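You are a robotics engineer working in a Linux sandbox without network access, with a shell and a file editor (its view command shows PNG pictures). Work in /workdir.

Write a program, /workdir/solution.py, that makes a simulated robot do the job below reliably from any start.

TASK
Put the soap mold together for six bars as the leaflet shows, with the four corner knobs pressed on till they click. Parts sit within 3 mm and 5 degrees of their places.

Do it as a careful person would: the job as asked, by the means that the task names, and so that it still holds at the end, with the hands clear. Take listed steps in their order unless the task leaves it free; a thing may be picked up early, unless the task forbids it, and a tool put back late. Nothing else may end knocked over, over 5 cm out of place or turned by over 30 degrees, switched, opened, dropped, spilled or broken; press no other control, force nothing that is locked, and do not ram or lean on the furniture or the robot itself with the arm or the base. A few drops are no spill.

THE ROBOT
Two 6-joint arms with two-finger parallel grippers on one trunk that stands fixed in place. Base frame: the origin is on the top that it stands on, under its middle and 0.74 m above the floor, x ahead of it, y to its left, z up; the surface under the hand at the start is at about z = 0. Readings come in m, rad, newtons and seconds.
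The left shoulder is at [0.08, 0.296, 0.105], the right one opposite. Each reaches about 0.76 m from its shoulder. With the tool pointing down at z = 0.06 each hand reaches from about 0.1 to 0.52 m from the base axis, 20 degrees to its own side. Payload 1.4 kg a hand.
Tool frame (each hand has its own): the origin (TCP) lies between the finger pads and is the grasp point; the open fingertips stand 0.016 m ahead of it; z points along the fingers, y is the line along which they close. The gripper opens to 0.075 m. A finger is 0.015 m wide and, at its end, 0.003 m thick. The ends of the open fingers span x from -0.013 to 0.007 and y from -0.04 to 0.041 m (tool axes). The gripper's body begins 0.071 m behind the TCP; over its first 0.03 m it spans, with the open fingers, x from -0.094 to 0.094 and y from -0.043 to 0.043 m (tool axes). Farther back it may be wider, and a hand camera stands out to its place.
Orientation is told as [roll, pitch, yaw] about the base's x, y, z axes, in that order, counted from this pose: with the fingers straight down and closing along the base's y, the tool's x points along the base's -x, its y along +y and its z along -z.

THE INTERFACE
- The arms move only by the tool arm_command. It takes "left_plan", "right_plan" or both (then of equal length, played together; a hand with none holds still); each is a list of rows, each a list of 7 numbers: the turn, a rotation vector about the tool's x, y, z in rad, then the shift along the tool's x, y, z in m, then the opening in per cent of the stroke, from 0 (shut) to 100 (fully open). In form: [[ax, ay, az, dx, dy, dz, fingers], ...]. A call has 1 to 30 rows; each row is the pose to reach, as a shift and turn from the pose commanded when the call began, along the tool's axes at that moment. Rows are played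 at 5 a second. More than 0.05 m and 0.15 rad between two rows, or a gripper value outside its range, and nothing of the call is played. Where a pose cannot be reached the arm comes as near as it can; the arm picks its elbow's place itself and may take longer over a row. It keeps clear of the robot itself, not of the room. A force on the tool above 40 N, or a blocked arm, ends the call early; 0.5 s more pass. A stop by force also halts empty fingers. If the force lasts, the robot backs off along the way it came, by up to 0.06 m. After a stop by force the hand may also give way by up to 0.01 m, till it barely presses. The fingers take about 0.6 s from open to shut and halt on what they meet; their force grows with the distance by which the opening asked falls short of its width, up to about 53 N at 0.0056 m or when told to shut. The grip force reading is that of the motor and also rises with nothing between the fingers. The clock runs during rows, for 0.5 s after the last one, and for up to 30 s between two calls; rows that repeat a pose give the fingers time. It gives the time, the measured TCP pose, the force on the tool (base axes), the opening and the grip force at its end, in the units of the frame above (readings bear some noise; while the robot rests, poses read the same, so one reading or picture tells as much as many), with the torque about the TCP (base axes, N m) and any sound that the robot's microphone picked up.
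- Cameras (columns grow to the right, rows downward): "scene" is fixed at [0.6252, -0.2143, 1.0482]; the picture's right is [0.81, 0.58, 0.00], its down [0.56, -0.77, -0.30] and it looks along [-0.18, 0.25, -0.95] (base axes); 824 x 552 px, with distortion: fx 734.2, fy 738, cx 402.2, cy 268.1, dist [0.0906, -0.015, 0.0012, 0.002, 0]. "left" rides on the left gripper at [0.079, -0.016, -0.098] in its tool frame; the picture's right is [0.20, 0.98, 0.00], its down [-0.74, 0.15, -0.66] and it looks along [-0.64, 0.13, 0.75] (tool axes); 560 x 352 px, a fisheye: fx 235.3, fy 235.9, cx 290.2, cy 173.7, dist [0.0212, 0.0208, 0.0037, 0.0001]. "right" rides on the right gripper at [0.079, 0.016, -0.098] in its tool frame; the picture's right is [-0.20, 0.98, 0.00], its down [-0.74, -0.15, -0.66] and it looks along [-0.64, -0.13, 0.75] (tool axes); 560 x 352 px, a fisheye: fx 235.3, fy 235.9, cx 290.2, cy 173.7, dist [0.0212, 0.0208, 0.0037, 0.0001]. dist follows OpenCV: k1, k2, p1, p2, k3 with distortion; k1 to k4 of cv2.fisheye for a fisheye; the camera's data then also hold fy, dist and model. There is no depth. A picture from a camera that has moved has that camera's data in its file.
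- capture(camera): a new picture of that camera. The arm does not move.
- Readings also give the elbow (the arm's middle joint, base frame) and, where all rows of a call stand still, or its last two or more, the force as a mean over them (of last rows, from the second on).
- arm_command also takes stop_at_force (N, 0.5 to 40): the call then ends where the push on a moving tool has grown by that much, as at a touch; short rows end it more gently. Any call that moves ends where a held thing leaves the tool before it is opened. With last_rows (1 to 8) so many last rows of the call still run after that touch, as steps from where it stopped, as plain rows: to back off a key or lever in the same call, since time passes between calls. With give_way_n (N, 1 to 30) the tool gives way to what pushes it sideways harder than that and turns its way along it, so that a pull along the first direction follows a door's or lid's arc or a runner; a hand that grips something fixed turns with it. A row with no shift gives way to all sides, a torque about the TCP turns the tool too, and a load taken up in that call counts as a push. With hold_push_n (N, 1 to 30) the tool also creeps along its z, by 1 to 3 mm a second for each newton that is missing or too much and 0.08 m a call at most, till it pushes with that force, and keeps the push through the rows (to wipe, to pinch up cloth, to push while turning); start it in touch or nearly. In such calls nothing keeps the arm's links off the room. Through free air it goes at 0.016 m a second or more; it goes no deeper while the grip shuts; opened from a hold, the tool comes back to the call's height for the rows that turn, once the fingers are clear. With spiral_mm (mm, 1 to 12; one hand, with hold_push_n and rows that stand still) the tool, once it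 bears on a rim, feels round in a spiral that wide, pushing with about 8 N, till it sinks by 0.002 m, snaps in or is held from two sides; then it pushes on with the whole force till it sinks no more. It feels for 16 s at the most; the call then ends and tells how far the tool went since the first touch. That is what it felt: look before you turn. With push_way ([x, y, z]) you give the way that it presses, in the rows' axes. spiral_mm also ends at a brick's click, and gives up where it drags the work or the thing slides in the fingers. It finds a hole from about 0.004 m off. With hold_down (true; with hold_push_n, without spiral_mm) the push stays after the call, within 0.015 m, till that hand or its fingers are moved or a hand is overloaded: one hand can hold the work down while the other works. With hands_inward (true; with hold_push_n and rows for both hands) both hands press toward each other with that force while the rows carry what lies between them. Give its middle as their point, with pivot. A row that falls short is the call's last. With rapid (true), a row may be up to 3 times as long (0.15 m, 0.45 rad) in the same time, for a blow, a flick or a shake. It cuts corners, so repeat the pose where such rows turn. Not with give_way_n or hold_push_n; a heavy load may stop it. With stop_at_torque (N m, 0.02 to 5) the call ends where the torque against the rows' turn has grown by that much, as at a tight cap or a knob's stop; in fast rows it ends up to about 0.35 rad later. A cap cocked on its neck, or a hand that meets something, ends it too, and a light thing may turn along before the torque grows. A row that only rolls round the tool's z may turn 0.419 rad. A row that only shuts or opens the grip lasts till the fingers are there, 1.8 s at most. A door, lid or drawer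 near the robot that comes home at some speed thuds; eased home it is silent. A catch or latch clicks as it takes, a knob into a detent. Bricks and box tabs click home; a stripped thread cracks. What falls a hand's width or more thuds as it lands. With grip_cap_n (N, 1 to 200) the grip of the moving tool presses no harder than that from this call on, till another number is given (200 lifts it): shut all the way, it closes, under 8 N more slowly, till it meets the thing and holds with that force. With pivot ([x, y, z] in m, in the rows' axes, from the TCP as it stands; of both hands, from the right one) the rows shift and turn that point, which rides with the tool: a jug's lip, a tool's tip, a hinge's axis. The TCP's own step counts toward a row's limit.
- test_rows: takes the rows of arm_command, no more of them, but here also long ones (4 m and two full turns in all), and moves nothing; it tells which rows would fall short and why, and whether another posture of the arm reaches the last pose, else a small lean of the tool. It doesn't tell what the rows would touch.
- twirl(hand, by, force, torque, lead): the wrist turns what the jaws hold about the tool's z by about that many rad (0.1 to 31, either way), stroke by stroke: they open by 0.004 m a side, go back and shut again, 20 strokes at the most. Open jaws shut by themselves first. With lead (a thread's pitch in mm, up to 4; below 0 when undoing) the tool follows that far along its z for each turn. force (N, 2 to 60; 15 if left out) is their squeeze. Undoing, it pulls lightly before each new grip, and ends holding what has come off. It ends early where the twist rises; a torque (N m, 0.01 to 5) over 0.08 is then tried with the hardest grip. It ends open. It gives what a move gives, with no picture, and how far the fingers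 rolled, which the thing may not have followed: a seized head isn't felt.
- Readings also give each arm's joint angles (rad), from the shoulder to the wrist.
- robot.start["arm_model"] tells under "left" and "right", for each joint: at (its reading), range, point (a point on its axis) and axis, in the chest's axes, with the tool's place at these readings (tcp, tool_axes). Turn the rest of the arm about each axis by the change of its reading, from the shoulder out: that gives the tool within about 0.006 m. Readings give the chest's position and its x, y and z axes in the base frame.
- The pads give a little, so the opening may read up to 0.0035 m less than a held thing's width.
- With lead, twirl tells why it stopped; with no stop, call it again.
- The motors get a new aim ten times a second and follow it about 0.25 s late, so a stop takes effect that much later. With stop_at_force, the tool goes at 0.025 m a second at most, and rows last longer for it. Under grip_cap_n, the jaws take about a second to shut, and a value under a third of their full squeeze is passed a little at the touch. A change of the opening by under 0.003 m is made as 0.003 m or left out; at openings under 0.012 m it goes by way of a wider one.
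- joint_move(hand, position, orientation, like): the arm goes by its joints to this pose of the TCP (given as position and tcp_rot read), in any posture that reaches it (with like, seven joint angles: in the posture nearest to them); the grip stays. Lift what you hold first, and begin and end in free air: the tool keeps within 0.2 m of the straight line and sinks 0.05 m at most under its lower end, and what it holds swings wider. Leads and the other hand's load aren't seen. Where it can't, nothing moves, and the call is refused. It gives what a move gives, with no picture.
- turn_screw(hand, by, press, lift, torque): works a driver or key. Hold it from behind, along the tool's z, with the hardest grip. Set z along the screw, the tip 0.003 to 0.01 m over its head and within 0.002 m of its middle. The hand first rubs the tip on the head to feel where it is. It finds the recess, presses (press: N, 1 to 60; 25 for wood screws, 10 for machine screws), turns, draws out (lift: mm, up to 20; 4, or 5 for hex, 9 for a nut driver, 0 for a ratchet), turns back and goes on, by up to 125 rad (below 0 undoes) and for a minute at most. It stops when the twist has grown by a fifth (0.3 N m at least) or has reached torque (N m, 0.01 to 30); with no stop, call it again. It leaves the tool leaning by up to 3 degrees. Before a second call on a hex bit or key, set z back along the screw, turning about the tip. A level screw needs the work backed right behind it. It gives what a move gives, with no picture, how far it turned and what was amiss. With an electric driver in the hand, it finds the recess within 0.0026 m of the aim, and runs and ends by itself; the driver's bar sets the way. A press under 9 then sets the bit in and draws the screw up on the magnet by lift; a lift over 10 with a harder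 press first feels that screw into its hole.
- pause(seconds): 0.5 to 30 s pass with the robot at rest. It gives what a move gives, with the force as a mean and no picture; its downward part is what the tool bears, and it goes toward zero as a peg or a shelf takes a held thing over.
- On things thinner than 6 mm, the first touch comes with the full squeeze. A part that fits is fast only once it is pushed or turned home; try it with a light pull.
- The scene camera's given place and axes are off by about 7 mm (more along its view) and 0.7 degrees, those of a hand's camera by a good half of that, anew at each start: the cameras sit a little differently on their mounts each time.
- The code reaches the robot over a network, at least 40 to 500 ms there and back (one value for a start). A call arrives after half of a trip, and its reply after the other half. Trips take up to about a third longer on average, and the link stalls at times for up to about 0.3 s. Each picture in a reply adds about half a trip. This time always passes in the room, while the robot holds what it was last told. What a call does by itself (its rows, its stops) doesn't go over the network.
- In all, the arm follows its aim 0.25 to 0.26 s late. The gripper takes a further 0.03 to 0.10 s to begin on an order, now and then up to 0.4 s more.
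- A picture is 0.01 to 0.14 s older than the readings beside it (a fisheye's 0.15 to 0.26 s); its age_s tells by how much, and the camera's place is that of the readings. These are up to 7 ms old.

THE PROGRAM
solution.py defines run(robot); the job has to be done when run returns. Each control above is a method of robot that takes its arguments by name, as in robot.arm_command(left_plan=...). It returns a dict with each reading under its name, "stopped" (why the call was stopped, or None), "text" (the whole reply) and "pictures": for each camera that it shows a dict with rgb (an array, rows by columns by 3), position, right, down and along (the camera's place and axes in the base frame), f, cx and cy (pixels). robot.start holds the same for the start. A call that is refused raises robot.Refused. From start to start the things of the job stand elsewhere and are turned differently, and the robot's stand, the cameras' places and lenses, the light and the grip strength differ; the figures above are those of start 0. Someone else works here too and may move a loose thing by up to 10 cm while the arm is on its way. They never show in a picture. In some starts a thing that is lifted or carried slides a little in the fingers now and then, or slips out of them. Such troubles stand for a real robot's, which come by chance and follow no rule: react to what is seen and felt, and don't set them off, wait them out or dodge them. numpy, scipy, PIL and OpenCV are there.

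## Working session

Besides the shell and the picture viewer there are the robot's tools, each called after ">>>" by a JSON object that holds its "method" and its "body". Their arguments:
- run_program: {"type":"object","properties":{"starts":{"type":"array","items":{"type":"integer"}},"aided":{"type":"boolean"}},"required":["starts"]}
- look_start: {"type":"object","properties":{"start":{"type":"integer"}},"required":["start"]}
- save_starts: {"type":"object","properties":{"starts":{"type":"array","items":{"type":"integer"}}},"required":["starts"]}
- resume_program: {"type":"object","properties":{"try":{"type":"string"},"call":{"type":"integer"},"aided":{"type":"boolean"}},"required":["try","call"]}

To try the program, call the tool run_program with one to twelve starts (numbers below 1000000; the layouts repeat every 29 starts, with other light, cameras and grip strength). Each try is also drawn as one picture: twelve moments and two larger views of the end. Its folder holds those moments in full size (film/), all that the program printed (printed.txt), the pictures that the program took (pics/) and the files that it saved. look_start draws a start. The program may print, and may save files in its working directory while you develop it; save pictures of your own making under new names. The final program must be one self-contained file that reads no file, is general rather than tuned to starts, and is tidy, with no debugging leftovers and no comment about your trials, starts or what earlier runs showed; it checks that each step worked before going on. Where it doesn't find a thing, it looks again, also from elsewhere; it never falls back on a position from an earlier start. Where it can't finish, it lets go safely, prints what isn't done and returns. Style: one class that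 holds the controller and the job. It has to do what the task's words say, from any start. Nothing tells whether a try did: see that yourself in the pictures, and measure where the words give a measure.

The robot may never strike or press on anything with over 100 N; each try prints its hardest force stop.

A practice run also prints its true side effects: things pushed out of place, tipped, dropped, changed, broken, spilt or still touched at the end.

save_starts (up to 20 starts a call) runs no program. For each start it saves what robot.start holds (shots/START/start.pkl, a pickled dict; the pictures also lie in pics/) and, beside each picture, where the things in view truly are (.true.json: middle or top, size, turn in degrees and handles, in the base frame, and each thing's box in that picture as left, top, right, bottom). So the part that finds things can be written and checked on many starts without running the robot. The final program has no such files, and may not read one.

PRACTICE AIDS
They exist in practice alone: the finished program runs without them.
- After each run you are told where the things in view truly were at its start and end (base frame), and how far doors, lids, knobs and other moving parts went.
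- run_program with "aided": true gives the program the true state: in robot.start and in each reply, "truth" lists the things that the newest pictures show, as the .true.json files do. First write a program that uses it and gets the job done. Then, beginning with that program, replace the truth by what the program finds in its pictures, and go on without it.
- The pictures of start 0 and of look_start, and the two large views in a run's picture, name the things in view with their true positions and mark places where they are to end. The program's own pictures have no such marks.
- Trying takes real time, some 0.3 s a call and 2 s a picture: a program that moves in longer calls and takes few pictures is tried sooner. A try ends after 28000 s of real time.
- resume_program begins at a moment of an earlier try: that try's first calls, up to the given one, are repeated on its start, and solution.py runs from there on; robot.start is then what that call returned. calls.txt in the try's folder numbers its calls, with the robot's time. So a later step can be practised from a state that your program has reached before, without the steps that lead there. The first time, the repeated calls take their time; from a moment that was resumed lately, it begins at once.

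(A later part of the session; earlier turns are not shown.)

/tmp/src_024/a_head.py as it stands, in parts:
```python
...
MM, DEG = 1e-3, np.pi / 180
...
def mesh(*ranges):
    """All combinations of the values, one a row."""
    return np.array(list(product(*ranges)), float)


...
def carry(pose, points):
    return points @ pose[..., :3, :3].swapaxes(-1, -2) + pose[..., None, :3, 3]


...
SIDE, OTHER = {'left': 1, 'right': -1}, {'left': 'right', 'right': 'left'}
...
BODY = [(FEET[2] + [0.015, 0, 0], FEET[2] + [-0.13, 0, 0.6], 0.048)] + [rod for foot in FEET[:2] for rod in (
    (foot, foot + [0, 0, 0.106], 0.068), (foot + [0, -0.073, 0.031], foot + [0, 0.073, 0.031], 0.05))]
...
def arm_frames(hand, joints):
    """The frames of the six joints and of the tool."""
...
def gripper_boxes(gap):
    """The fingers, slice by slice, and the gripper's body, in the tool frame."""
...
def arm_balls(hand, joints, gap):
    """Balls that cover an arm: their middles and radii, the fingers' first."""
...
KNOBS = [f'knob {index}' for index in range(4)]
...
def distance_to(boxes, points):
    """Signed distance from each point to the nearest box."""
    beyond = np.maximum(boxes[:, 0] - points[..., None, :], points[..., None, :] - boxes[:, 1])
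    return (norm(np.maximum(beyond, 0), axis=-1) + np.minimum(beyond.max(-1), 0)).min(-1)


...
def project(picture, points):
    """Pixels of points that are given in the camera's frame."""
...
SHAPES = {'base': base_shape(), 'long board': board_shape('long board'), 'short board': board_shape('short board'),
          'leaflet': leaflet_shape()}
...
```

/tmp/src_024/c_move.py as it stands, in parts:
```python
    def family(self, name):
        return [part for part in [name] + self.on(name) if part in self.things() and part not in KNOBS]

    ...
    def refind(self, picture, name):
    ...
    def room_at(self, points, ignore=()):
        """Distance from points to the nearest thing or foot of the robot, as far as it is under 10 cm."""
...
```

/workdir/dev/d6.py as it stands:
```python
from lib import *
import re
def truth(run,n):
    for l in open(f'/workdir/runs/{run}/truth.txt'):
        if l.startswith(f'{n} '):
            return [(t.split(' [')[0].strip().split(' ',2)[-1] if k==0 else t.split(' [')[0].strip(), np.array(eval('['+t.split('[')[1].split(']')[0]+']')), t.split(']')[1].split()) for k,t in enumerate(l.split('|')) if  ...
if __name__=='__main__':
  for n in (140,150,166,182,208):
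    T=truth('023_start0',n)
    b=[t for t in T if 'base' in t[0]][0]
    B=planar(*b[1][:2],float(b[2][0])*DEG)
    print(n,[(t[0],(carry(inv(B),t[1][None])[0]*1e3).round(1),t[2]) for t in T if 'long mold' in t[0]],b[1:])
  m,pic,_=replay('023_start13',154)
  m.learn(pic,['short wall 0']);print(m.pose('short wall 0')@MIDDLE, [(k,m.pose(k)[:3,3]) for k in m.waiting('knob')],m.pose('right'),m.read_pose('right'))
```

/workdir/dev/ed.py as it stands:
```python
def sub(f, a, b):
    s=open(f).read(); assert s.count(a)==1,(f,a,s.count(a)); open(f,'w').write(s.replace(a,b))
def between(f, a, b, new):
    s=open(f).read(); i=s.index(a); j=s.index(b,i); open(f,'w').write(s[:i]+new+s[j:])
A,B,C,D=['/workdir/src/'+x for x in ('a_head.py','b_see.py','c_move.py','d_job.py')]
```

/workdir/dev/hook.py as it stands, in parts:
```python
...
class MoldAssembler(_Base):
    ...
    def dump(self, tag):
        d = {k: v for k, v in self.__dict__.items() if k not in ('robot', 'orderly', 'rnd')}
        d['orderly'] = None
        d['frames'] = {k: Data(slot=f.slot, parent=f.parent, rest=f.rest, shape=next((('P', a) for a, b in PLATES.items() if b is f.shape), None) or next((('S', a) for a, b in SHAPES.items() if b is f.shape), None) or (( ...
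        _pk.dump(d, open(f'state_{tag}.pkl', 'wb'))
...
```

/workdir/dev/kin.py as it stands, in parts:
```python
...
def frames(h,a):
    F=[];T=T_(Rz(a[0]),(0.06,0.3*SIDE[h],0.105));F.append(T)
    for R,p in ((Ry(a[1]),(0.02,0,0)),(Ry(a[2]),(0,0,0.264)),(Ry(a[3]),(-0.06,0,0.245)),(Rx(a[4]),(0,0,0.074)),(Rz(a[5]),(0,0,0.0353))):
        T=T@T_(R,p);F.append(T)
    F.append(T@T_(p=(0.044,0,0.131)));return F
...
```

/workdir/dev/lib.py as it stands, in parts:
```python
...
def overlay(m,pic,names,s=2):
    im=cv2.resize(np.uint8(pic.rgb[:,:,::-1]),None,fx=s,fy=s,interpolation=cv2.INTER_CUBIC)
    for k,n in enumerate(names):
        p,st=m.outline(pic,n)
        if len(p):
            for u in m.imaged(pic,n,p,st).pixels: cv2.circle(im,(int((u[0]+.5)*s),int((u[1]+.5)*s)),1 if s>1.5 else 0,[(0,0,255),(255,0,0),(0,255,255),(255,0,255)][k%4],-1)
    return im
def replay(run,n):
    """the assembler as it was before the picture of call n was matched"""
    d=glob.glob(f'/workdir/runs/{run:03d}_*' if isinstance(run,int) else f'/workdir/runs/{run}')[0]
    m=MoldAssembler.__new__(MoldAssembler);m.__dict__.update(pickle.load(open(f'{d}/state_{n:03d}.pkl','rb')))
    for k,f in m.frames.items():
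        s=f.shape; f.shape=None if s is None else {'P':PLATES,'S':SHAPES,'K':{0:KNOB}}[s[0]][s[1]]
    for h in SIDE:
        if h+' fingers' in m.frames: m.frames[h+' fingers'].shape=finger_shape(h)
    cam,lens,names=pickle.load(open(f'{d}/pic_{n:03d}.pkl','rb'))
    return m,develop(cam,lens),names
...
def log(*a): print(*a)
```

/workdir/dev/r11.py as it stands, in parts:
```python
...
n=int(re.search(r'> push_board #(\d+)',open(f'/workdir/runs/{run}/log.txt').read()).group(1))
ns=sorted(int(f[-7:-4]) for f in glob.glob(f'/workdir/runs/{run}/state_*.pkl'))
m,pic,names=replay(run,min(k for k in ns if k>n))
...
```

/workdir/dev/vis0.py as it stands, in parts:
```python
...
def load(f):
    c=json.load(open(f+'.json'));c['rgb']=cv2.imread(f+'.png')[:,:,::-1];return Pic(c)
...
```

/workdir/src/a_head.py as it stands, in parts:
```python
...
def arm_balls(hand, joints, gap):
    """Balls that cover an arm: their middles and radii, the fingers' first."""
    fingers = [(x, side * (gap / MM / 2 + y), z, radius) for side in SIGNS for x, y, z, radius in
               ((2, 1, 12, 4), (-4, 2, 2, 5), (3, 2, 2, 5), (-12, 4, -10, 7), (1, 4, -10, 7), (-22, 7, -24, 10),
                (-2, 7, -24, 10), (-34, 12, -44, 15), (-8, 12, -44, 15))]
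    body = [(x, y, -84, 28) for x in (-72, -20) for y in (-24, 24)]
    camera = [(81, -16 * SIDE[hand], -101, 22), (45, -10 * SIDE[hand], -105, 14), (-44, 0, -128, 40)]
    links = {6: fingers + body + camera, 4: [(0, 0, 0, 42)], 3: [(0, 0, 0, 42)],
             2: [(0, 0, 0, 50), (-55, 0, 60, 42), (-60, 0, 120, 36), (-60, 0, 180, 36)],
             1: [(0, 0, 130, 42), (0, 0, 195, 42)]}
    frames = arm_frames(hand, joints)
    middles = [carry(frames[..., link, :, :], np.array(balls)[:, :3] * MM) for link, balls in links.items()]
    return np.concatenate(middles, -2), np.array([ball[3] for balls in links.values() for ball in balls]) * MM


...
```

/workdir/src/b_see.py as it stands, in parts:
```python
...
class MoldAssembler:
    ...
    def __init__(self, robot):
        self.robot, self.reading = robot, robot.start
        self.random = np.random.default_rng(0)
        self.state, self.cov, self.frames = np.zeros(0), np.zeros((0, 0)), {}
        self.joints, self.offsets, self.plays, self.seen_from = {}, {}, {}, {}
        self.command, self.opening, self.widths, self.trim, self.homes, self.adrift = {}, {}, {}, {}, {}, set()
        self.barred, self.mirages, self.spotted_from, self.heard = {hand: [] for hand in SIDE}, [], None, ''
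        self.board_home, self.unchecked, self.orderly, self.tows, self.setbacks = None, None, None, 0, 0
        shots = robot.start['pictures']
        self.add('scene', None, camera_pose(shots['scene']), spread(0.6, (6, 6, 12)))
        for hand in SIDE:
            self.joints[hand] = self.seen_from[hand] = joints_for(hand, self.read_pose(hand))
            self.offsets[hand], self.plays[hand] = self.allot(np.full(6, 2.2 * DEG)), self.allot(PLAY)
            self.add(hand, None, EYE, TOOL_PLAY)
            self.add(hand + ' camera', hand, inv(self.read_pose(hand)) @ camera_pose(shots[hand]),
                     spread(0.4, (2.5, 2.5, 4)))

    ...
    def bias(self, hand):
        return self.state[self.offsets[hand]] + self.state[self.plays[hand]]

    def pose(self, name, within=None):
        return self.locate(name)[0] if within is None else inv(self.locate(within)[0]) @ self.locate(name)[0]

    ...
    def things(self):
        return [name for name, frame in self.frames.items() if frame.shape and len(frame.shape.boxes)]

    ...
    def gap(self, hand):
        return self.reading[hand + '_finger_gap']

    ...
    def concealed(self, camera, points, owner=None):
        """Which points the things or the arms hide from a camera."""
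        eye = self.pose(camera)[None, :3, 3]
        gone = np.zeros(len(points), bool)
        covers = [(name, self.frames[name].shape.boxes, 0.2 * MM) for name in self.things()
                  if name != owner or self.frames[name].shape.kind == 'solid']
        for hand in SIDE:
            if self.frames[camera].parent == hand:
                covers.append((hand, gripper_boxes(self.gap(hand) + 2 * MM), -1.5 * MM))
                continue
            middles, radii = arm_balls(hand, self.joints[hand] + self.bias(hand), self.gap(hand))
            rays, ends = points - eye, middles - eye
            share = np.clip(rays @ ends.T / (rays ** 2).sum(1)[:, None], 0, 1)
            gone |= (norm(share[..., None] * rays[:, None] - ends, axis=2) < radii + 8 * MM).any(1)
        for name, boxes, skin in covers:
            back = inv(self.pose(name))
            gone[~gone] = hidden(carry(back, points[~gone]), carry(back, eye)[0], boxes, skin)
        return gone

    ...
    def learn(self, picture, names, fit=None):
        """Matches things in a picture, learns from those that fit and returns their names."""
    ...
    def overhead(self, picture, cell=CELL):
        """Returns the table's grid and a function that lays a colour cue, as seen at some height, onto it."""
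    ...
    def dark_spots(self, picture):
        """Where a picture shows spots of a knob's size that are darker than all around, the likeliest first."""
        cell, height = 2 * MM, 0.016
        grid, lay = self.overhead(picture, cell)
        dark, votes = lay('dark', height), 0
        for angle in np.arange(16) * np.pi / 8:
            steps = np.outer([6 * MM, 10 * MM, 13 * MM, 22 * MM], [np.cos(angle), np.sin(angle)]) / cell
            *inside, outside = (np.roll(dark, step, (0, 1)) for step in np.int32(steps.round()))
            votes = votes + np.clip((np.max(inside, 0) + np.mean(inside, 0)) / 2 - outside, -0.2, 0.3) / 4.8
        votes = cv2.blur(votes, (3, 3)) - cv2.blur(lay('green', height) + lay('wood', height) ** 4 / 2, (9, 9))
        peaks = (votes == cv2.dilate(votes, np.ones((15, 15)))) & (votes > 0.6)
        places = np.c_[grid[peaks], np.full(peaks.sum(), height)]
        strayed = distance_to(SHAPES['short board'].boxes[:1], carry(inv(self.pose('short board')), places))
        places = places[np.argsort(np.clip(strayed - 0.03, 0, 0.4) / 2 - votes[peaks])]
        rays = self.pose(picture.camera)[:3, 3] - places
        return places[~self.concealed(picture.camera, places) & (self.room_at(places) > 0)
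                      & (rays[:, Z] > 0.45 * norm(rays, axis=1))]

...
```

```bash
cd /workdir; sed -n 160,200p runs/024_start117/log.txt | cut -c1-200| grep -v scene; echo ======; sed -n 335,372p runs/024_start123/log.txt | cut -c1-200 | grep -v scene; echo =====;  sed -n 385,470p runs/024_start122/log.txt | cut -c1-200 | grep -v -E "scene|withdraw|survey|~~~"
```

```text
> fit_plate #182 t=414 ['left', 'long divider 2', 0.034]
> reach_for #182 t=414 ['left', 'long divider 2', 0.034, 0.055]
  #184 t=424 left camera: long_divider_2=0.79/149 long_board=0.75/342
  #186 t=427 left camera: long_divider_2=0.81/186 long_board=0.76/359
     reach miss [-0.7  0.5 -0.3]
   #192 arm_command stopped in row 5 (left hand): the held thing left the tool; the commanded pose is now the measured one []
!! mishap the left arm was stopped: stopped in row 5 (left hand): the held thing left the tool; the commanded pose is now the measured one
    ~~~~~~~~~~~^^^^^^^^^^^^^^^^^^^^^^^^^^^^^^^^^^^^^^^^^^^^^^^^^^^^^^^^^^    ~~~~~~~~~^^^^^^^^^^^^^^^^^^^^^^^^^^^^^^^^^^^^^^^^^
> withdraw #194 t=439 ['left']
> withdraw #199 t=449 ['right']
> survey #199 t=449 []
> find_plate #202 t=456 ['long divider 2']
  #204 t=469 left camera: long_board=0.83/222
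   found long divider 2 0.95 74 [0.637 0.176 0.068] [0.632 0.181 0.035] 0
  #204 t=469 left camera: long_divider_2=0.95/74
   at base [ 0.409 -0.192] 129 | long board [0.641 0.103] -1 | short board [0.216 0.1  ] -2 knobs 4
> fit_plate #204 t=469 ['left', 'long divider 2', 0.034]
> reach_for #204 t=469 ['left', 'long divider 2', 0.034, 0.055]
  #206 t=478 left camera: long_divider_2=0.82/159 long_board=0.74/341
  #208 t=481 left camera: long_divider_2=0.79/187 long_board=0.78/355
     reach miss [ 1.  -0.1  1.1]
  #215 t=493 left camera: long_divider_2=0.91/105
> insert #215 t=493 ['left', 'long divider 2']
  #217 t=501 left camera: long_divider_2=0.88/105
  #217 t=501 left camera: base=0.83/196 long_wall_0=0.87/103 long_wall_1=0.87/110 short_wall_1=0.74/54
  #220 t=506 left camera: long_divider_2=0.87/106
  #220 t=506 left camera: base=0.83/285 long_wall_0=0.86/113 long_wall_1=0.88/109 short_wall_0=0.92/137 short_wall_1=0.77/44
   aligned [ 0.1  0.3 -0.  -0.8  0.4 52.6]
   down 0 [ 0.  -0.1 -0.2 -0.5 -0.5 42.9]
   down 0 [-0.  -0.3 -0.1 -0.1  0.7 34.1]
   down 0 [-0.1 -0.6 -0.   0.9  0.7 28.5]
   down 0 [-0.  -0.5 -0.2  0.  -0.4 22.4]
   down 0 [-0.1 -0.8 -0.   0.7  1.2 18.2]
   down 0 [-0.  -0.7 -0.2 -0.5 -0.6 12.6]
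   down 0 [-0.1 -0.9 -0.2  0.5 -0.8 10.9]
  #232 t=531 left camera: long_divider_2=0.92/37
  #232 t=531 left camera: base=0.76/582 long_wall_0=0.77/73 long_wall_1=0.74/51 short_wall_0=0.86/228
======
   end knob 2 [ 0.2 -0.3 -0.   0.1  0.2 -0.3]
> survey #385 t=786 []
   at base [ 0.477 -0.175] 119 | long board [0.789 0.101] -0 | short board [0.225 0.089] -0 knobs 1
> fit_knob #387 t=793 []
> inspect #387 t=793 ['knob 0']
  #389 t=802 right camera: short_board=0.73/221
     rests 0/8:2 88/15:7 88/15:-2 88/15:1 88/15:7 88/15:9 88/15:4 32/15:20
  #389 t=802 right camera: knob_0=0.73/116
   knob plan knob 0 0 None [0.13  0.218 0.015] [-0.088  0.558  0.825]
  #391 t=806 right camera: knob_0=0.62/87 short_board=0.60/304
> reach_for #391 t=806 ['right', 'knob 0', 0.046, 0.05]
  #393 t=808 right camera: knob_0=0.63/85 short_board=0.62/314
  #395 t=810 right camera: knob_0=0.66/90
   #398 arm_command None ["right hand out of reach, approached as far as the arm can: row 1 (row 1: the arm would meet the robot's body; short by 0.004 m and 0.0 rad)"]
!! mishap the right arm was stopped: it cannot go there
    ~~~~~~~~~~~^^^^^^^^^^^^^^^^^^^^^^^^^^^^^^^^^^^^^^^^^^^^^^^^^^^^^^^^^^    ~~~~~~~~~^^^^^^^^^^^^^^^^^^^^^^^^^^^^^^^^^^^^^^^^^
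> withdraw #400 t=815 ['left']
> withdraw #400 t=815 ['right']
   #403 arm_command None ['right hand out of reach, approached as far as the arm can: row 6 (row 6: the arm would meet the other arm; short by 0.006 m and 0.0 rad)']
!! mishap the right arm was stopped: it cannot go there
    ~~~~~~~~~~~^^^^^^^^^^^^^^^^^^^^^^^^^^^^^^^^^^^^^^^^^^^^^^^^^^^^^^^^^^    ~~~~~~~~~^^^^^^^^^^^^^^^^^^^^^^^^^^^^^^^^^^^^^^^^^
> withdraw #405 t=822 ['left']
> withdraw #405 t=822 ['right']
   #407 arm_command None ['right hand out of reach, approached as far as the arm can: row 1 (row 1: the arm would meet the other arm; short by 0.006 m and 0.017 rad)']
!! mishap the right arm was stopped: it cannot go there
    ~~~~~~~~~~~^^^^^^^^^^^^^^^^^^^^^^^^^^^^^^^^^^^^^^^^^^^^^^^^^^^^^^^^^^    ~~~~~~~~~^^^^^^^^^^^^^^^^^^^^^^^^^^^^^^^^^^^^^^^^^
> withdraw #409 t=825 ['left']
> withdraw #409 t=825 ['right']
   #411 arm_command None ['right hand out of reach, approached as far as the arm can: row 1 (row 1: the arm would meet the other arm; short by 0.007 m and 0.0 rad)']
!! mishap the right arm was stopped: it cannot go there
    ~~~~~~~~~~~^^^^^^^^^^^^^^^^^^^^^^^^^^^^^^^^^^^^^^^^^^^^^^^^^^^^^^^^^^    ~~~~~~~~~^^^^^^^^^^^^^^^^^^^^^^^^^^^^^^^^^^^^^^^^^
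> withdraw #413 t=828 ['left']
> withdraw #413 t=828 ['right']
   #415 arm_command None ['right hand out of reach, approached as far as the arm can: row 1 (row 1: the arm would meet the other arm; short by 0.008 m and 0.017 rad)']
=====
   aligned [-0.1  0.1 -0.1 -0.   0.2 13.5]
   down 0 [-0.2  0.3 -0.1 -0.9  0.4  3.5]
   #438 arm_command None ['heard: snap']
   pressed 20 True [-0.3  0.9 -0.  -3.  -1.8 -4.1] [1.5, 0.6, 20.3]
  #442 t=962 right camera: knob_1=0.93/130 base=0.80/154 long_wall_0=0.82/112 long_divider_2=0.90/128 short_wall_0=0.88/54 short_wall_1=0.88/61 cross_divider_2=0.85/106 cross_divider_3=0.80/122
   end knob 1 [ 0.3  0.1 -0.  -0.3  0.2  0.5]
   at base [ 0.454 -0.178] 120 | long board [0.796 0.089] -12 | short board [0.223 0.097] 4 knobs 1
> fit_knob #444 t=969 []
> inspect #444 t=969 ['knob 3']
  #447 t=982 right camera: long_board=0.80/75 short_board=0.80/245
     rests 0/8:-7 88/15:-12 88/15:-11 88/15:-9 88/15:-7 88/15:-9 88/15:-10
  #447 t=982 right camera: knob_3=0.24/117
!! mishap the knob 3 is not where it was expected
  File "solution.py", line 2212, in g    name = self.next_knob()
   at base [ 0.454 -0.178] 120 | long board [0.797 0.089] -12 | short board [0.223 0.097] 4 knobs 1
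> fit_knob #455 t=1001 []
> inspect #455 t=1001 ['knob 3']
     rests 0/8:-18 88/15:-13 88/15:-10 88/15:-11 88/15:-9 88/15:-10 88/15:-12
  #458 t=1012 left camera: knob_3=0.23/133
!! mishap the knob 3 is not where it was expected
  File "solution.py", line 2212, in g    name = self.next_knob()
   at base [ 0.454 -0.177] 120 | long board [0.797 0.089] -12 | short board [0.223 0.097] 4 knobs 1
> fit_knob #466 t=1031 []
> inspect #466 t=1031 ['knob 3']
   #467 arm_command None ["right hand out of reach, approached as far as the arm can: row 12 (row 12: the arm would meet the robot's body; short by 0.005 m and 0.017 rad)"]
  #468 t=1036 right camera: base=0.81/106 long_board=0.81/123 short_board=0.84/102
     rests 0/8:-6 88/15:3 88/15:-8 88/15:-6 88/15:6 88/15:2 88/15:-8
  #468 t=1036 right camera: knob_3=0.57/99
   knob plan knob 3 0 None [ 0.129 -0.295  0.015] [-0.105  0.993 -0.048]
!! mishap no hand gets at the knob 3
   at base [ 0.455 -0.177] 120 | long board [0.797 0.09 ] -12 | short board [0.223 0.097] 4 knobs 1
> fit_knob #476 t=1050 []
> inspect #476 t=1050 ['knob 3']
  #478 t=1056 right camera: base=0.83/124 short_board=0.80/107
     rests 0/8:-6 88/15:8 88/15:-8 88/15:-12 88/15:-7 88/15:-11 88/15:-12
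  #478 t=1056 right camera: knob_3=0.53/99
   knob plan knob 3 0 None [ 0.131 -0.295  0.015] [0.998 0.031 0.053]
!! mishap no hand gets at the knob 3
   at base [ 0.455 -0.177] 120 | long board [0.797 0.09 ] -12 | short board [0.223 0.097] 4 knobs 1
> fit_knob #485 t=1068 []
> inspect #485 t=1068 ['knob 3']
   #486 arm_command None ["right hand out of reach, approached as far as the arm can: row 13 (row 13: the arm would meet the robot's body; short by 0.006 m and 0.017 rad)"]
  #487 t=1073 right camera: base=0.82/114 long_board=0.82/113 short_board=0.81/107
     rests 0/8:-7 88/15:1 88/15:-6 88/15:-7 88/15:2 88/15:-9 88/15:-10
  #487 t=1073 right camera: knob_3=0.64/98
   knob plan knob 3 0 None [ 0.12  -0.293  0.015] [-0.123  0.992 -0.036]
!! mishap no hand gets at the knob 3
```

```bash
cd /workdir/dev; export OMP_NUM_THREADS=1 OPENBLAS_NUM_THREADS=1; ls ../runs/024_start122/m*; cat > k1.py <<'EOF'
from lib import *
m,pic,_=replay('024_start122',444)
for n in SHAPES: m.refind(pic,n)
print(m.dark_spots(pic), m.mirages)
im=overlay(m,pic,m.things())
for p in m.dark_spots(pic):
    u=project(pic,carry(inv(m.pose('scene')),p[None]))[0]; cv2.circle(im,(int(u[0]*2),int(u[1]*2)),25,(0,255,0),1)
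a=cv2.imread('../runs/024_start122/o447.jpg');b=cv2.imread('../runs/024_start122/o468.jpg')
cv2.imwrite('m.png',np.vstack([im[:,:1600],np.hstack([cv2.resize(x,(800,503)) for x in (a,b)])]))
EOF
python3 k1.py
```

```text
../runs/024_start122/m448_scene.jpg
../runs/024_start122/m449_right.jpg
../runs/024_start122/m459_scene.jpg
../runs/024_start122/m460_left.jpg
../runs/024_start122/m469_scene.jpg
../runs/024_start122/m470_right.jpg
../runs/024_start122/m479_scene.jpg
../runs/024_start122/m480_right.jpg
../runs/024_start122/m488_scene.jpg
../runs/024_start122/m489_right.jpg
../runs/024_start122/m498_scene.jpg
../runs/024_start122/m499_right.jpg
[[ 0.134 -0.238  0.016]
 [ 0.136 -0.294  0.016]
 [ 0.258  0.036  0.016]
 [ 0.58  -0.38   0.016]
 [ 0.938  0.062  0.016]
 [ 0.228  0.274  0.016]
 [ 0.342  0.79   0.016]
 [ 0.122  0.428  0.016]
 [ 0.218  0.43   0.016]
 [ 0.99   0.042  0.016]
 [-0.096  0.022  0.016]
 [ 0.646 -0.364  0.016]
 [ 0.948 -0.008  0.016]
 [ 0.586  0.06   0.016]
 [ 0.108  0.372  0.016]
 [ 0.026  0.428  0.016]
 [-0.092  0.516  0.016]
 [-0.006  0.108  0.016]
 [ 0.352 -0.184  0.016]
 [-0.094  0.534  0.016]
 [-0.012  0.138  0.016]
 [ 0.482  0.038  0.016]
 [ 0.026  0.376  0.016]
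 [ 0.374 -0.22   0.016]
 [ 0.734 -0.486  0.016]
 [ 0.396 -0.26   0.016]
 [ 0.92   0.102  0.016]
 [ 0.706 -0.488  0.016]
 [ 0.418 -0.298  0.016]
 [ 0.586 -0.424  0.016]
 [-0.012  0.426  0.016]
 [ 0.55  -0.254  0.016]
 [ 0.676 -0.358  0.016]
 [ 0.636 -0.038  0.016]
 [ 1.01  -0.032  0.016]] []
```

View /workdir/dev/m.png

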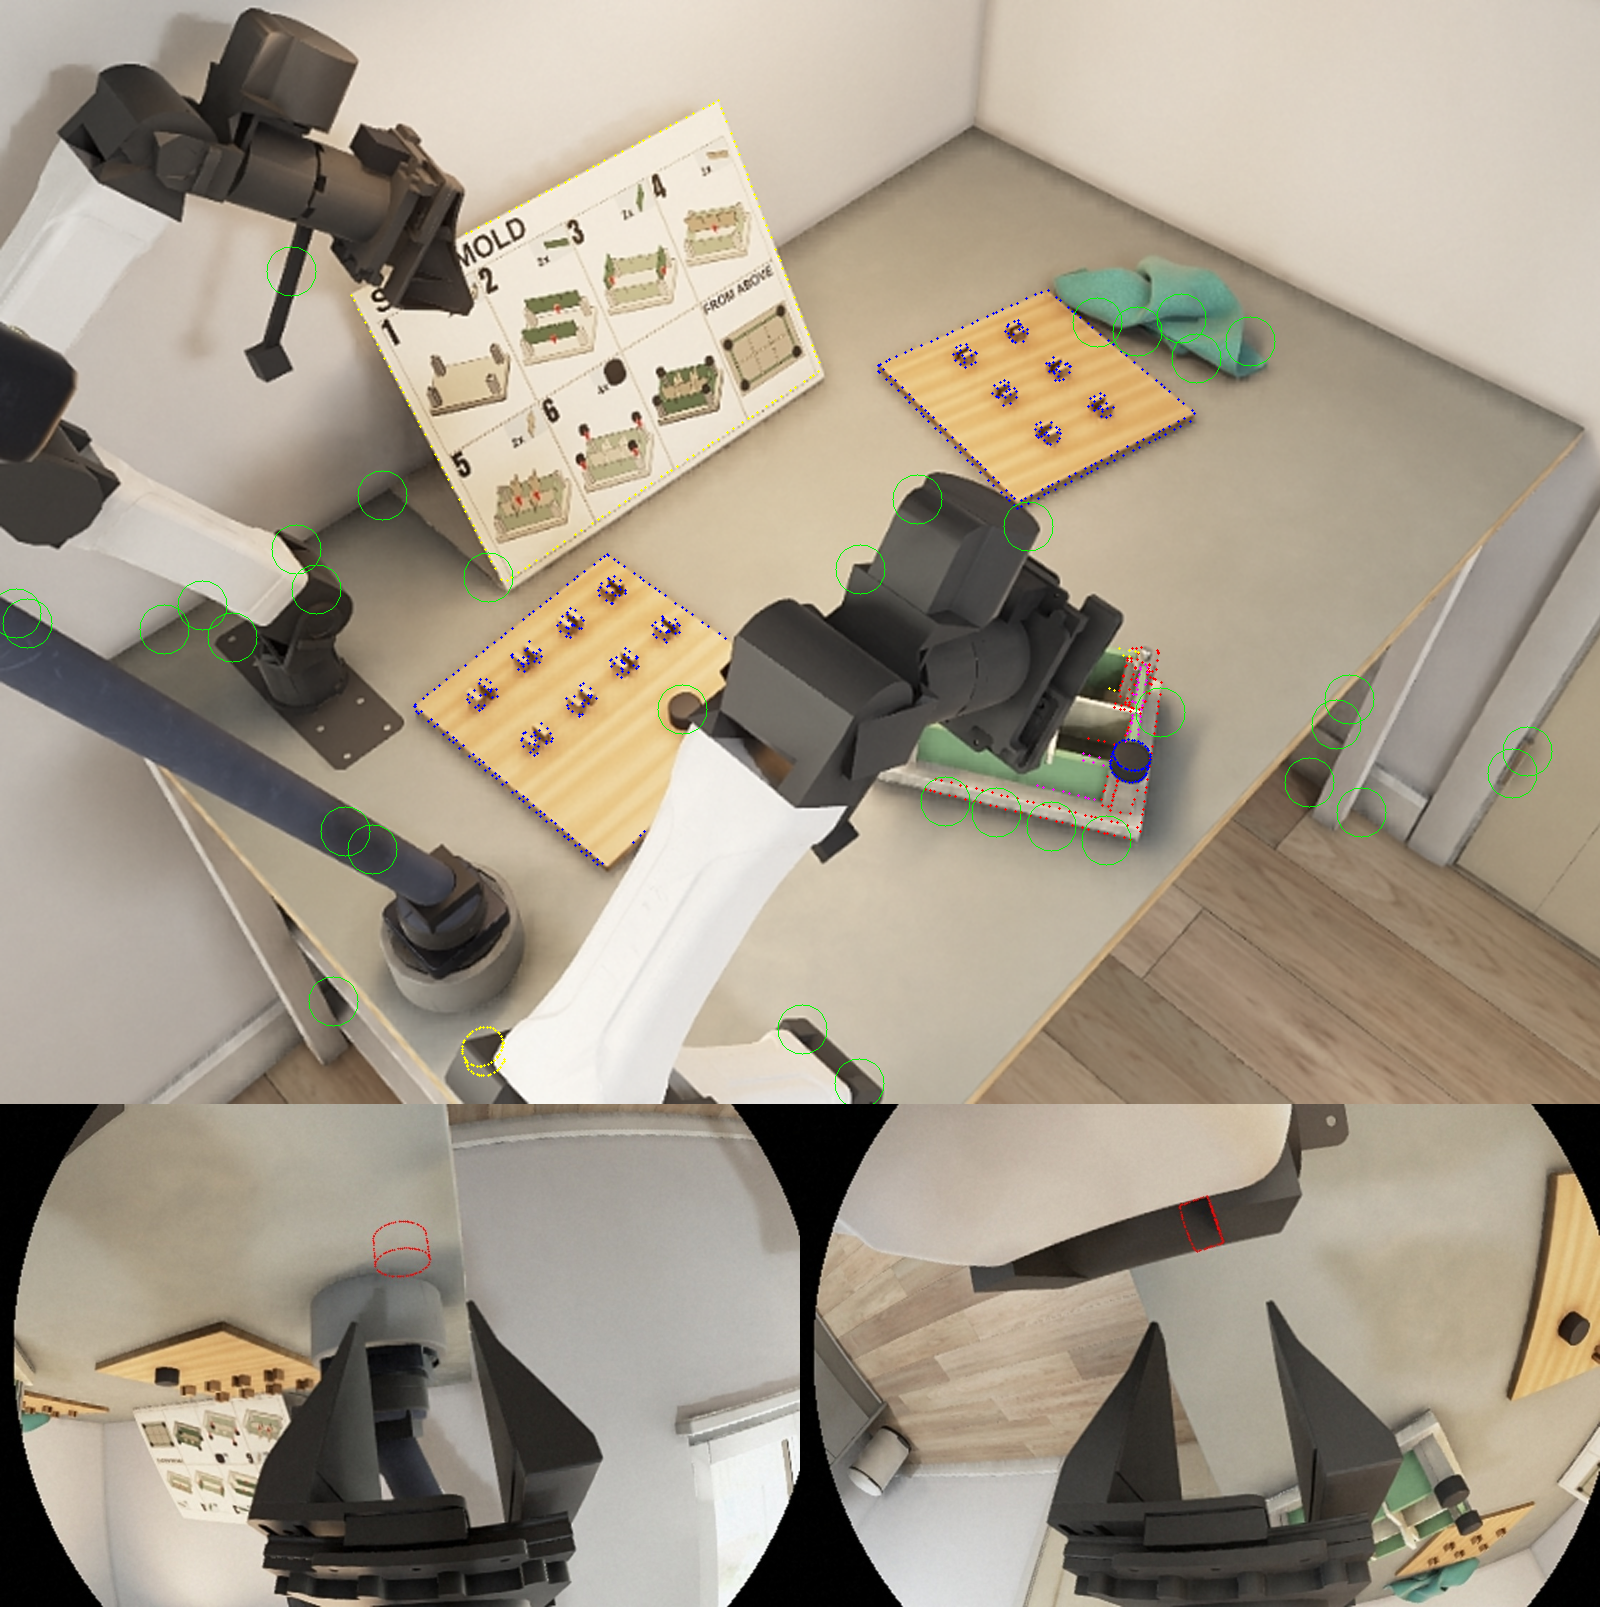

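```bash
cd /workdir/dev; export OMP_NUM_THREADS=1 OPENBLAS_NUM_THREADS=1; cat > k2.py <<'EOF'
from lib import *
from d6 import truth
import re
def cases():
    out=[]
    for d in sorted(glob.glob('/workdir/runs/0[12]*_start*')):
        run=d.split('/')[-1]
        if int(run[:3])<17 or not os.path.exists(d+'/log.txt'): continue
        ns=sorted({int(x) for x in re.findall(r'#(\d+) t=\d+ scene: leaflet|#(?:\d+) t=\d+ XX',open(d+'/log.txt').read()) if x} | {int(x) for x in re.findall(r'#(\d+) t=\d+ scene: short_board',open(d+'/log.txt').read())})
        ns=[n for n in ns if os.path.exists(f'{d}/state_{n:03d}.pkl')]
        out+=[(run,n) for n in ns[1:][::-1][:7:2]]
    return out
if __name__=='__main__':
    C=cases();print(len(C),sorted({r for r,_ in C}))
    for d in sorted(glob.glob('/workdir/runs/024*')):
        m,pic,_=replay(d.split('/')[-1],int(sorted(glob.glob(d+'/state_*'))[5][-7:-4]));print(d[-8:],m.pose('scene')[:3,3],m.pose('scene')[:3,2],m.homes['left'][0].round(2),m.homes['right'][0].round(2))
EOF
python3 k2.py; ls ../runs/024_start122 | grep -v -E "^(o|m|pic_|state_)[0-9]"; ls ../runs/024_start122/pics | head -5; du -sh ../runs; df -h /workdir | tail -1
```

```text
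158 ['017_start0', '017_start12', '017_start13', '017_start19', '017_start22', '017_start25', '017_start27', '017_start28', '017_start3', '017_start9', '020_start22', '020_start7', '021_start10', '021_start12', '021_start20', '021_start21', '021_start24', '021_start25', '021_start27', '021_start28', '021_start3', '021_start7', '022_start0', '022_start13', '022_start15', '022_start2', '022_start23', '022_start5', '023_start0', '023_start13', '023_start2', '023_start5', '024_start117', '024_start120', '024_start122', '024_start123', '024_start124', '024_start126', '024_start131', '024_start136', '024_start137', '024_start143']
start117 [ 0.494 -0.21   1.082] [-0.036  0.265 -0.964] -0.21 0.01
start120 [ 0.561 -0.268  1.08 ] [-0.04   0.297 -0.954] -0.21 0.01
start122 [-0.198 -0.57   1.067] [ 0.481  0.465 -0.743] -0.2 0.01
start123 [ 0.161 -0.218  1.045] [ 0.282  0.285 -0.916] -0.21 0.01
start124 [ 0.218 -0.336  1.393] [ 0.153  0.292 -0.944] -0.21 0.01
start126 [ 0.638 -0.279  1.052] [-0.138  0.333 -0.933] -0.21 0.01
start131 [ 0.69  -0.329  1.003] [-0.247  0.395 -0.885] -0.21 0.01
start136 [ 0.62  -0.286  1.081] [-0.107  0.361 -0.927] -0.21 0.01
start137 [ 0.247 -0.311  1.068] [ 0.159  0.393 -0.906] -0.2 0.01
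start143 [ 0.426 -0.198  1.072] [ 0.006  0.21  -0.978] -0.21 0.01
calls.txt
fail_left.jpg
fail_right.jpg
fail_scene.jpg
film
film.png
log.txt
pics
printed.txt
solution.py
trace.txt
truth.txt
000_left.json
000_left.png
000_right.json
000_right.png
000_scene.json
7.2G	../runs
/dev/vda        252G  9.2G   72G  12% /
```

```bash
cd /workdir/dev; export OMP_NUM_THREADS=1 OPENBLAS_NUM_THREADS=1; python3 - <<'EOF'
from lib import *
for d in sorted(glob.glob('/workdir/shots/*'),key=lambda d:int(d.split('/')[-1])):
    s=pickle.load(open(d+'/start.pkl','rb'))['pictures']['scene']
    print(d.split('/')[-1],np.array(s['position']).round(2),np.array(s['along']).round(2),round(s['f']),s['rgb'].shape[:2],end=' | ')
EOF
```

```text
0 [ 0.63 -0.21  1.05] [-0.18  0.25 -0.95] 734 (552, 824) | 1 [ 0.51 -0.19  1.09] [-0.04  0.25 -0.97] 741 (552, 824) | 2 [0.1  0.18 1.09] [ 0.21 -0.03 -0.98] 741 (552, 824) | 3 [ 0.3  -0.28  1.05] [ 0.12  0.31 -0.94] 694 (552, 824) | 4 [ 0.51 -0.28  1.07] [-0.02  0.3  -0.95] 741 (552, 824) | 5 [ 0.71 -0.31  1.37] [-0.19  0.28 -0.94] 741 (552, 824) | 6 [ 0.43 -0.35  1.02] [-0.    0.4  -0.92] 741 (552, 824) | 7 [ 0.54 -0.35  1.05] [-0.06  0.38 -0.92] 741 (552, 824) | 8 [ 0.58 -0.26  1.07] [-0.15  0.33 -0.93] 741 (552, 824) | 9 [ 0.56 -0.19  1.06] [-0.14  0.21 -0.97] 722 (552, 824) | 10 [ 0.65 -0.3   1.04] [-0.15  0.37 -0.92] 741 (552, 824) | 11 [ 0.72 -0.26  1.02] [-0.3   0.32 -0.9 ] 638 (552, 824) | 12 [ 0.47 -0.2   1.1 ] [ 0.01  0.2  -0.98] 741 (552, 824) | 13 [ 0.2  -0.24  1.03] [ 0.24  0.33 -0.91] 741 (552, 824) | 14 [ 0.22 -0.35  1.36] [ 0.14  0.26 -0.96] 741 (552, 824) | 15 [ 0.48 -0.27  1.04] [ 0.    0.3  -0.95] 741 (552, 824) | 16 [ 0.61 -0.21  1.05] [-0.2   0.27 -0.94] 737 (552, 824) | 17 [ 0.46 -0.35  1.02] [-0.03  0.41 -0.91] 741 (552, 824) | 18 [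 0.99 -0.29  0.89] [-0.51  0.33 -0.8 ] 625 (552, 824) | 19 [ 0.28 -0.24  1.03] [ 0.2   0.33 -0.92] 741 (552, 824) | 20 [ 0.5  -0.38  1.06] [-0.01  0.44 -0.9 ] 741 (552, 824) | 21 [ 0.32 -0.32  1.07] [ 0.11  0.4  -0.91] 741 (552, 824) | 22 [ 0.   -0.08  1.06] [ 0.3   0.3  -0.91] 683 (552, 824) | 23 [ 0.42 -0.45  1.34] [ 0.04  0.41 -0.91] 741 (552, 824) | 24 [ 0.43 -0.32  1.06] [ 0.    0.37 -0.93] 741 (552, 824) | 25 [0.09 0.31 1.09] [ 0.27 -0.12 -0.96] 741 (552, 824) | 26 [ 0.58 -0.28  1.05] [-0.08  0.36 -0.93] 741 (552, 824) | 27 [ 0.76 -0.22  1.01] [-0.28  0.3  -0.91] 718 (552, 824) | 28 [ 0.76 -0.38  1.38] [-0.23  0.3  -0.93] 741 (552, 824) | 29 [ 0.26 -0.23  1.03] [ 0.21  0.29 -0.93] 741 (552, 824) | 30 [ 0.99 -0.52  0.77] [-0.48  0.6  -0.64] 741 (552, 824) | 31 [0.07 0.12 1.08] [ 0.26  0.02 -0.96] 741 (552, 824) | 
```

```bash
cd /workdir/dev; export OMP_NUM_THREADS=1 OPENBLAS_NUM_THREADS=1; python3 - <<'EOF'
from ed import *
sub(A,"             1: [(0, 0, 130, 42), (0, 0, 195, 42)]}","             1: [(0, 0, 130, 42), (0, 0, 195, 42)]}")
between(B,"        for hand in SIDE:\n            if self.frames[camera].parent == hand:","        for name, boxes, skin in covers:",'''        balls = [(np.linspace(start, end, 12), np.full(12, radius)) for start, end, radius in BODY[:1]]
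        for hand in SIDE:
            joints = self.joints[hand] + self.bias(hand)
            middles, radii = arm_balls(hand, joints, self.gap(hand))
            balls.append((carry(arm_frames(hand, joints)[1], mesh([0], [0], [-0.07, 0, 0.065])), [0.04, 0.05, 0.04]))
            if self.frames[camera].parent == hand:
                covers.append((hand, gripper_boxes(self.gap(hand) + 2 * MM), -1.5 * MM))
                middles, radii = middles[-6:], radii[-6:]
            balls.append((middles, radii))
        middles, radii = map(np.concatenate, zip(*balls))
        rays, ends = points - eye, middles - eye
        share = np.clip(rays @ ends.T / (rays ** 2).sum(1)[:, None], 0, 1)
        gone = (norm(share[..., None] * rays[:, None] - ends, axis=2) < radii + 8 * MM).any(1)
''')
sub(B,"        gone = np.zeros(len(points), bool)\n","")
EOF
cat > k3.py <<'EOF'
from k2 import *
def feats(m,picture):
        cell, height = 2 * MM, 0.016
        grid, lay = m.overhead(picture, cell)
        dark, votes = lay('dark', height), 0
        deep=0
        for angle in np.arange(16) * np.pi / 8:
            steps = np.outer([6 * MM, 10 * MM, 13 * MM, 22 * MM], [np.cos(angle), np.sin(angle)]) / cell
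            *inside, outside = (np.roll(dark, step, (0, 1)) for step in np.int32(steps.round()))
            c=(np.max(inside, 0) + np.mean(inside, 0)) / 2 - outside
            votes = votes + np.clip(c, -0.2, 0.3) / 4.8
            deep=deep+np.clip(c,-0.2,0.8)/16/0.8
        pen=cv2.blur(lay('green', height) + lay('wood', height) ** 4 / 2, (9, 9))
        votes = cv2.blur(votes, (3, 3)) - pen
        peaks = (votes == cv2.dilate(votes, np.ones((15, 15)))) & (votes > 0.5)
        places = np.c_[grid[peaks], np.full(peaks.sum(), height)]
        strayed = distance_to(SHAPES['short board'].boxes[:1], carry(inv(m.pose('short board')), places))
        rays = m.pose(picture.camera)[:3, 3] - places
        ok=~m.concealed(picture.camera, places) & (m.room_at(places) > 0) & (rays[:, Z] > 0.45 * norm(rays, axis=1))
        return np.c_[places[:,:2],votes[peaks],deep[peaks],cv2.blur(dark,(7,7))[peaks],pen[peaks],strayed,ok]
if __name__=='__main__':
  out=[]
  C=[c for c in cases() if not c[0].startswith('024')]
  for run,n in C[int(sys.argv[1])::2]:
    T=truth(run,n)
    if not T: continue
    try: m,pic,_=replay(run,n)
    except Exception as e: print(run,n,e);continue
    for k in KNOBS:
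        if k in m.frames and m.frames[k].parent is None: m.frames[k].shape=None
    m.random=np.random.default_rng(0)
    for k in SHAPES:
        if k in m.things(): m.learn(pic,m.family(k))
    K=np.array([t[1] for t in T if 'knob' in t[0] and t[1][2]<0.04]).reshape(-1,3)
    out.append((run,n,feats(m,pic),K))
  pickle.dump(out,open(f'/tmp/k3_{sys.argv[1]}.pkl','wb'))
EOF
(timeout 570 python3 k3.py 0 & timeout 570 python3 k3.py 1; wait) 2>&1 | tail; cat > k4.py <<'EOF'
import pickle,numpy as np
np.set_printoptions(precision=2,suppress=True,linewidth=170)
D=sum((pickle.load(open(f'/tmp/k3_{i}.pkl','rb')) for i in (0,1)),[])
P,N,miss=[],[],0
for run,n,F,K in D:
    d=np.linalg.norm(F[:,None,:2]-K[None,:,:2],axis=2) if len(K) else np.ones((len(F),1))
    for k in range(len(K)):
        i=d[:,k].argmin()
        if d[i,k]>0.022 or not F[i,7]: miss+=1;print('miss',run,n,K[k],F[i])
        else: P.append(F[i])
    N+=list(F[(d.min(1)>0.025)&(F[:,7]>0)])
P,N=np.array(P),np.array(N)
print(len(D),len(P),len(N),miss)
for j,nm in zip((2,3,4,5,6),('votes','deep','dark','pen','stray')): print(nm,np.percentile(P[:,j],[0,2,10,50,100]),np.percentile(N[:,j],[0,50,90,98,100]))
for name,f in (('old',lambda F:F[:,2]-np.clip(F[:,6]-.03,0,.4)/2),('deep',lambda F:(F[:,2]+F[:,3])/2-np.clip(F[:,6]-.03,0,.4)/2),('d2',lambda F:F[:,2]+.3*np.clip(F[:,4],0,.8)-np.clip(F[:,6]-.03,0,.4)/2),('d3',lambda F:F[:,2]+.3*np.clip(F[:,4],0,.8)-np.clip(F[:,6]-.03,0,.4))):
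    p,n=f(P),f(N);print(name,np.sort(p)[[0,1,2,5,10,30]],np.sort(-n)[[0,1,2,5,10,30]],(n>np.percentile(p,2)).sum())
print(N[np.argsort(-N[:,2]+np.clip(N[:,6]-.03,0,.4)/2)[:12]]);print(P[np.argsort(P[:,2])[:10]])
EOF
python3 k4.py
```

```text
miss 021_start10 472 [0.14 0.31 0.01] [0.14 0.31 1.   0.91 1.14 0.   0.1  0.  ]
miss 021_start10 449 [0.14 0.31 0.01] [0.14 0.31 1.   0.91 1.13 0.   0.1  0.  ]
118 333 4512 2
votes [0.72 0.82 0.99 1.   1.  ] [0.5  0.58 0.74 0.87 0.99]
deep [0.42 0.66 0.8  0.94 1.  ] [0.19 0.3  0.48 0.66 0.86]
dark [0.28 0.42 0.55 0.76 1.26] [0.   0.44 0.79 1.   1.62]
pen [0.   0.   0.   0.   0.09] [-0.    0.    0.02  0.15  0.45]
stray [0.   0.01 0.01 0.01 0.1 ] [0.01 0.31 0.68 0.8  0.82]
old [0.72 0.72 0.73 0.81 0.91 0.98] [-0.85 -0.85 -0.82 -0.81 -0.79 -0.76] 2
deep [0.57 0.58 0.61 0.69 0.8  0.88] [-0.76 -0.67 -0.67 -0.67 -0.64 -0.63] 1
d2 [0.88 0.88 0.91 1.02 1.07 1.13] [-1.08 -1.07 -1.05 -1.03 -1.02 -0.99] 3
d3 [0.88 0.88 0.91 1.02 1.07 1.13] [-1.03 -1.01 -1.01 -0.99 -0.9  -0.85] 0
[[ 0.2   0.23  0.91  0.55  0.75  0.    0.16  1.  ]
 [ 0.2   0.23  0.91  0.55  0.74  0.    0.16  1.  ]
 [ 0.46 -0.06  0.87  0.48  0.47  0.    0.13  1.  ]
 [ 0.46 -0.07  0.87  0.5   0.47  0.    0.13  1.  ]
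 [ 0.03 -0.06  0.84  0.38  0.8   0.    0.08  1.  ]
 [ 0.02 -0.05  0.84  0.38  0.78  0.    0.09  1.  ]
 [ 0.02 -0.05  0.83  0.37  0.77 -0.    0.09  1.  ]
 [ 0.49 -0.07  0.86  0.53  0.48  0.    0.16  1.  ]
 [ 0.02 -0.06  0.82  0.36  0.77  0.    0.09  1.  ]
 [ 0.5  -0.07  0.85  0.5   0.47  0.    0.16  1.  ]
 [ 0.95  0.02  0.99  0.76  1.09  0.    0.61  1.  ]
 [ 0.02  0.5   0.92  0.86  1.62  0.    0.3   1.  ]]
[[ 0.11  0.12  0.72  0.42  0.52  0.02  0.01  1.  ]
 [ 0.11  0.12  0.72  0.49  0.62  0.09  0.01  1.  ]
 [ 0.11  0.12  0.73  0.43  0.51  0.01  0.01  1.  ]
 [ 0.11  0.12  0.73  0.49  0.62  0.08  0.01  1.  ]
 [ 0.12  0.21  0.81  0.66  1.13  0.    0.01  1.  ]
 [ 0.12  0.21  0.81  0.67  1.08  0.    0.01  1.  ]
 [ 0.12  0.21  0.82  0.66  1.08  0.    0.01  1.  ]
 [ 0.12  0.21  0.83  0.68  1.09  0.    0.01  1.  ]
 [ 0.32 -0.05  0.84  0.54  0.57  0.01  0.02  1.  ]
 [ 0.32 -0.05  0.85  0.54  0.57  0.01  0.02  1.  ]]
```

```bash
cd /workdir/dev; export OMP_NUM_THREADS=1 OPENBLAS_NUM_THREADS=1; python3 - <<'EOF'
from ed import *
sub(B,"mesh([0], [0], [-0.07, 0, 0.065])), [0.04, 0.05, 0.04]))","mesh([0], [0], [0, 0.065])), [0.05, 0.04]))")
sub(B,"""            votes = votes + np.clip((np.max(inside, 0) + np.mean(inside, 0)) / 2 - outside, -0.2, 0.3) / 4.8
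""","""            contrast = (np.max(inside, 0) + np.mean(inside, 0)) / 2 - outside
            votes = votes + np.interp(contrast, (-0.2, 0, 0.3, 0.8), (-0.45, 0, 0.7, 1)) / 16
""")
sub(B,"""(votes > 0.6)
""","""(votes > 0.45)
""")
sub(B,"""        places = places[np.argsort(np.clip(strayed - 0.03, 0, 0.4) / 2 - votes[peaks])]
""","""        merits = votes[peaks] - 0.7 * np.clip(strayed - 0.03, 0, 0.5)
        places = places[np.argsort(-merits)[:np.count_nonzero(merits > 0.45)]]
""")
EOF
cat >> k4.py <<'EOF'
f=lambda F:(F[:,2]+F[:,3])/2-np.clip(F[:,6]-.03,0,.5)*.7
print(np.sort(f(P))[:8],(f(N)>0.45).sum()/len(D))
inv=0
for run,n,F,K in D:
    if not len(K): continue
    F=F[F[:,7]>0];d=np.linalg.norm(F[:,None,:2]-K[None,:,:2],axis=2).min(1)
    if (d<0.022).any(): inv+=f(F[d>0.025]).max()>f(F[d<0.022]).min()
print(inv)
EOF
python3 k4.py | tail -2; cat > k5.py <<'EOF'
from lib import *
m,pic,_=replay('024_start122',444)
for n in SHAPES: m.refind(pic,n)
print(m.dark_spots(pic))
m,pic,_=replay('024_start123',395)
print(m.pose('knob 0')[:3],m.pose('right')[:3],m.joints,m.bias('right'),m.pose('short board')[:3,3])
ims=[cv2.resize(cv2.imread(f'../runs/024_start123/{f}.jpg'),(800,520)) for f in ('o395','m399_scene','m400_right','fail_scene')]
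cv2.imwrite('m.png',np.vstack([np.hstack(ims[:2]),np.hstack(ims[2:])]))
EOF
python3 k5.py; grep -E "^(39[2-9]|40[0-9]) " ../runs/024_start123/trace.txt
```

```text
[0.57 0.58 0.61 0.61 0.69 0.69 0.73 0.74] 4.016949152542373
2
[[ 0.258  0.036  0.016]
 [-0.096  0.022  0.016]
 [ 0.228  0.276  0.016]
 [ 0.58  -0.38   0.016]
 [ 0.586  0.062  0.016]
 [ 0.938  0.062  0.016]
 [ 0.218  0.428  0.016]]
[[ 0.006 -0.996 -0.089  0.129]
 [ 0.833 -0.044  0.552  0.219]
 [-0.554 -0.078  0.829  0.015]] [[ 0.215 -0.919 -0.329  0.14 ]
 [-0.772 -0.367  0.52   0.208]
 [-0.598  0.142 -0.789  0.057]] {'left': array([-0.219, -0.548,  1.4  ,  1.348, -0.009, -0.008]), 'right': array([ 1.287,  0.682,  1.243,  0.787, -0.485, -0.429])} [ 0.015  0.004 -0.002 -0.056  0.012 -0.053] [0.225 0.089 0.   ]
392 808.1 right [0.1425, 0.1889, 0.067] [0.264, -0.574, 1.747] [-0.8, -0.7, -1.0] 0.0463
394 810.5 right [0.14, 0.1935, 0.0558] [0.258, -0.588, 1.745] [0.1, -0.3, 0.9] 0.0463
396 813.0 right [0.1344, 0.1977, 0.0344] [0.258, -0.585, 1.735] [0.1, 0.5, 1.9] 0.0463
397 814.5 right [0.1344, 0.1983, 0.0323] [0.257, -0.583, 1.735] [1.0, -1.7, 2.9] 0.0463
398 815.4 right [0.1344, 0.1983, 0.0322] [0.257, -0.583, 1.735] [1.5, -0.7, 2.1] 0.0463
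401 817.6 right [0.1343, 0.1983, 0.0321] [0.257, -0.583, 1.737] [2.5, -0.9, 1.6] 0.0463
402 820.2 right [0.1448, 0.2294, 0.0715] [0.267, -0.569, 1.733] [-2.0, -3.4, -1.0] 0.0463
403 822.2 right [0.1397, 0.2119, 0.1297] [0.274, -0.555, 1.735] [2.5, 6.5, 2.1] 0.0463
406 824.3 right [0.14, 0.2119, 0.1293] [0.276, -0.555, 1.735] [1.0, 0.8, -0.2] 0.0463
407 825.3 right [0.1399, 0.2119, 0.1293] [0.276, -0.555, 1.735] [0.6, 0.8, -0.5] 0.0463
```

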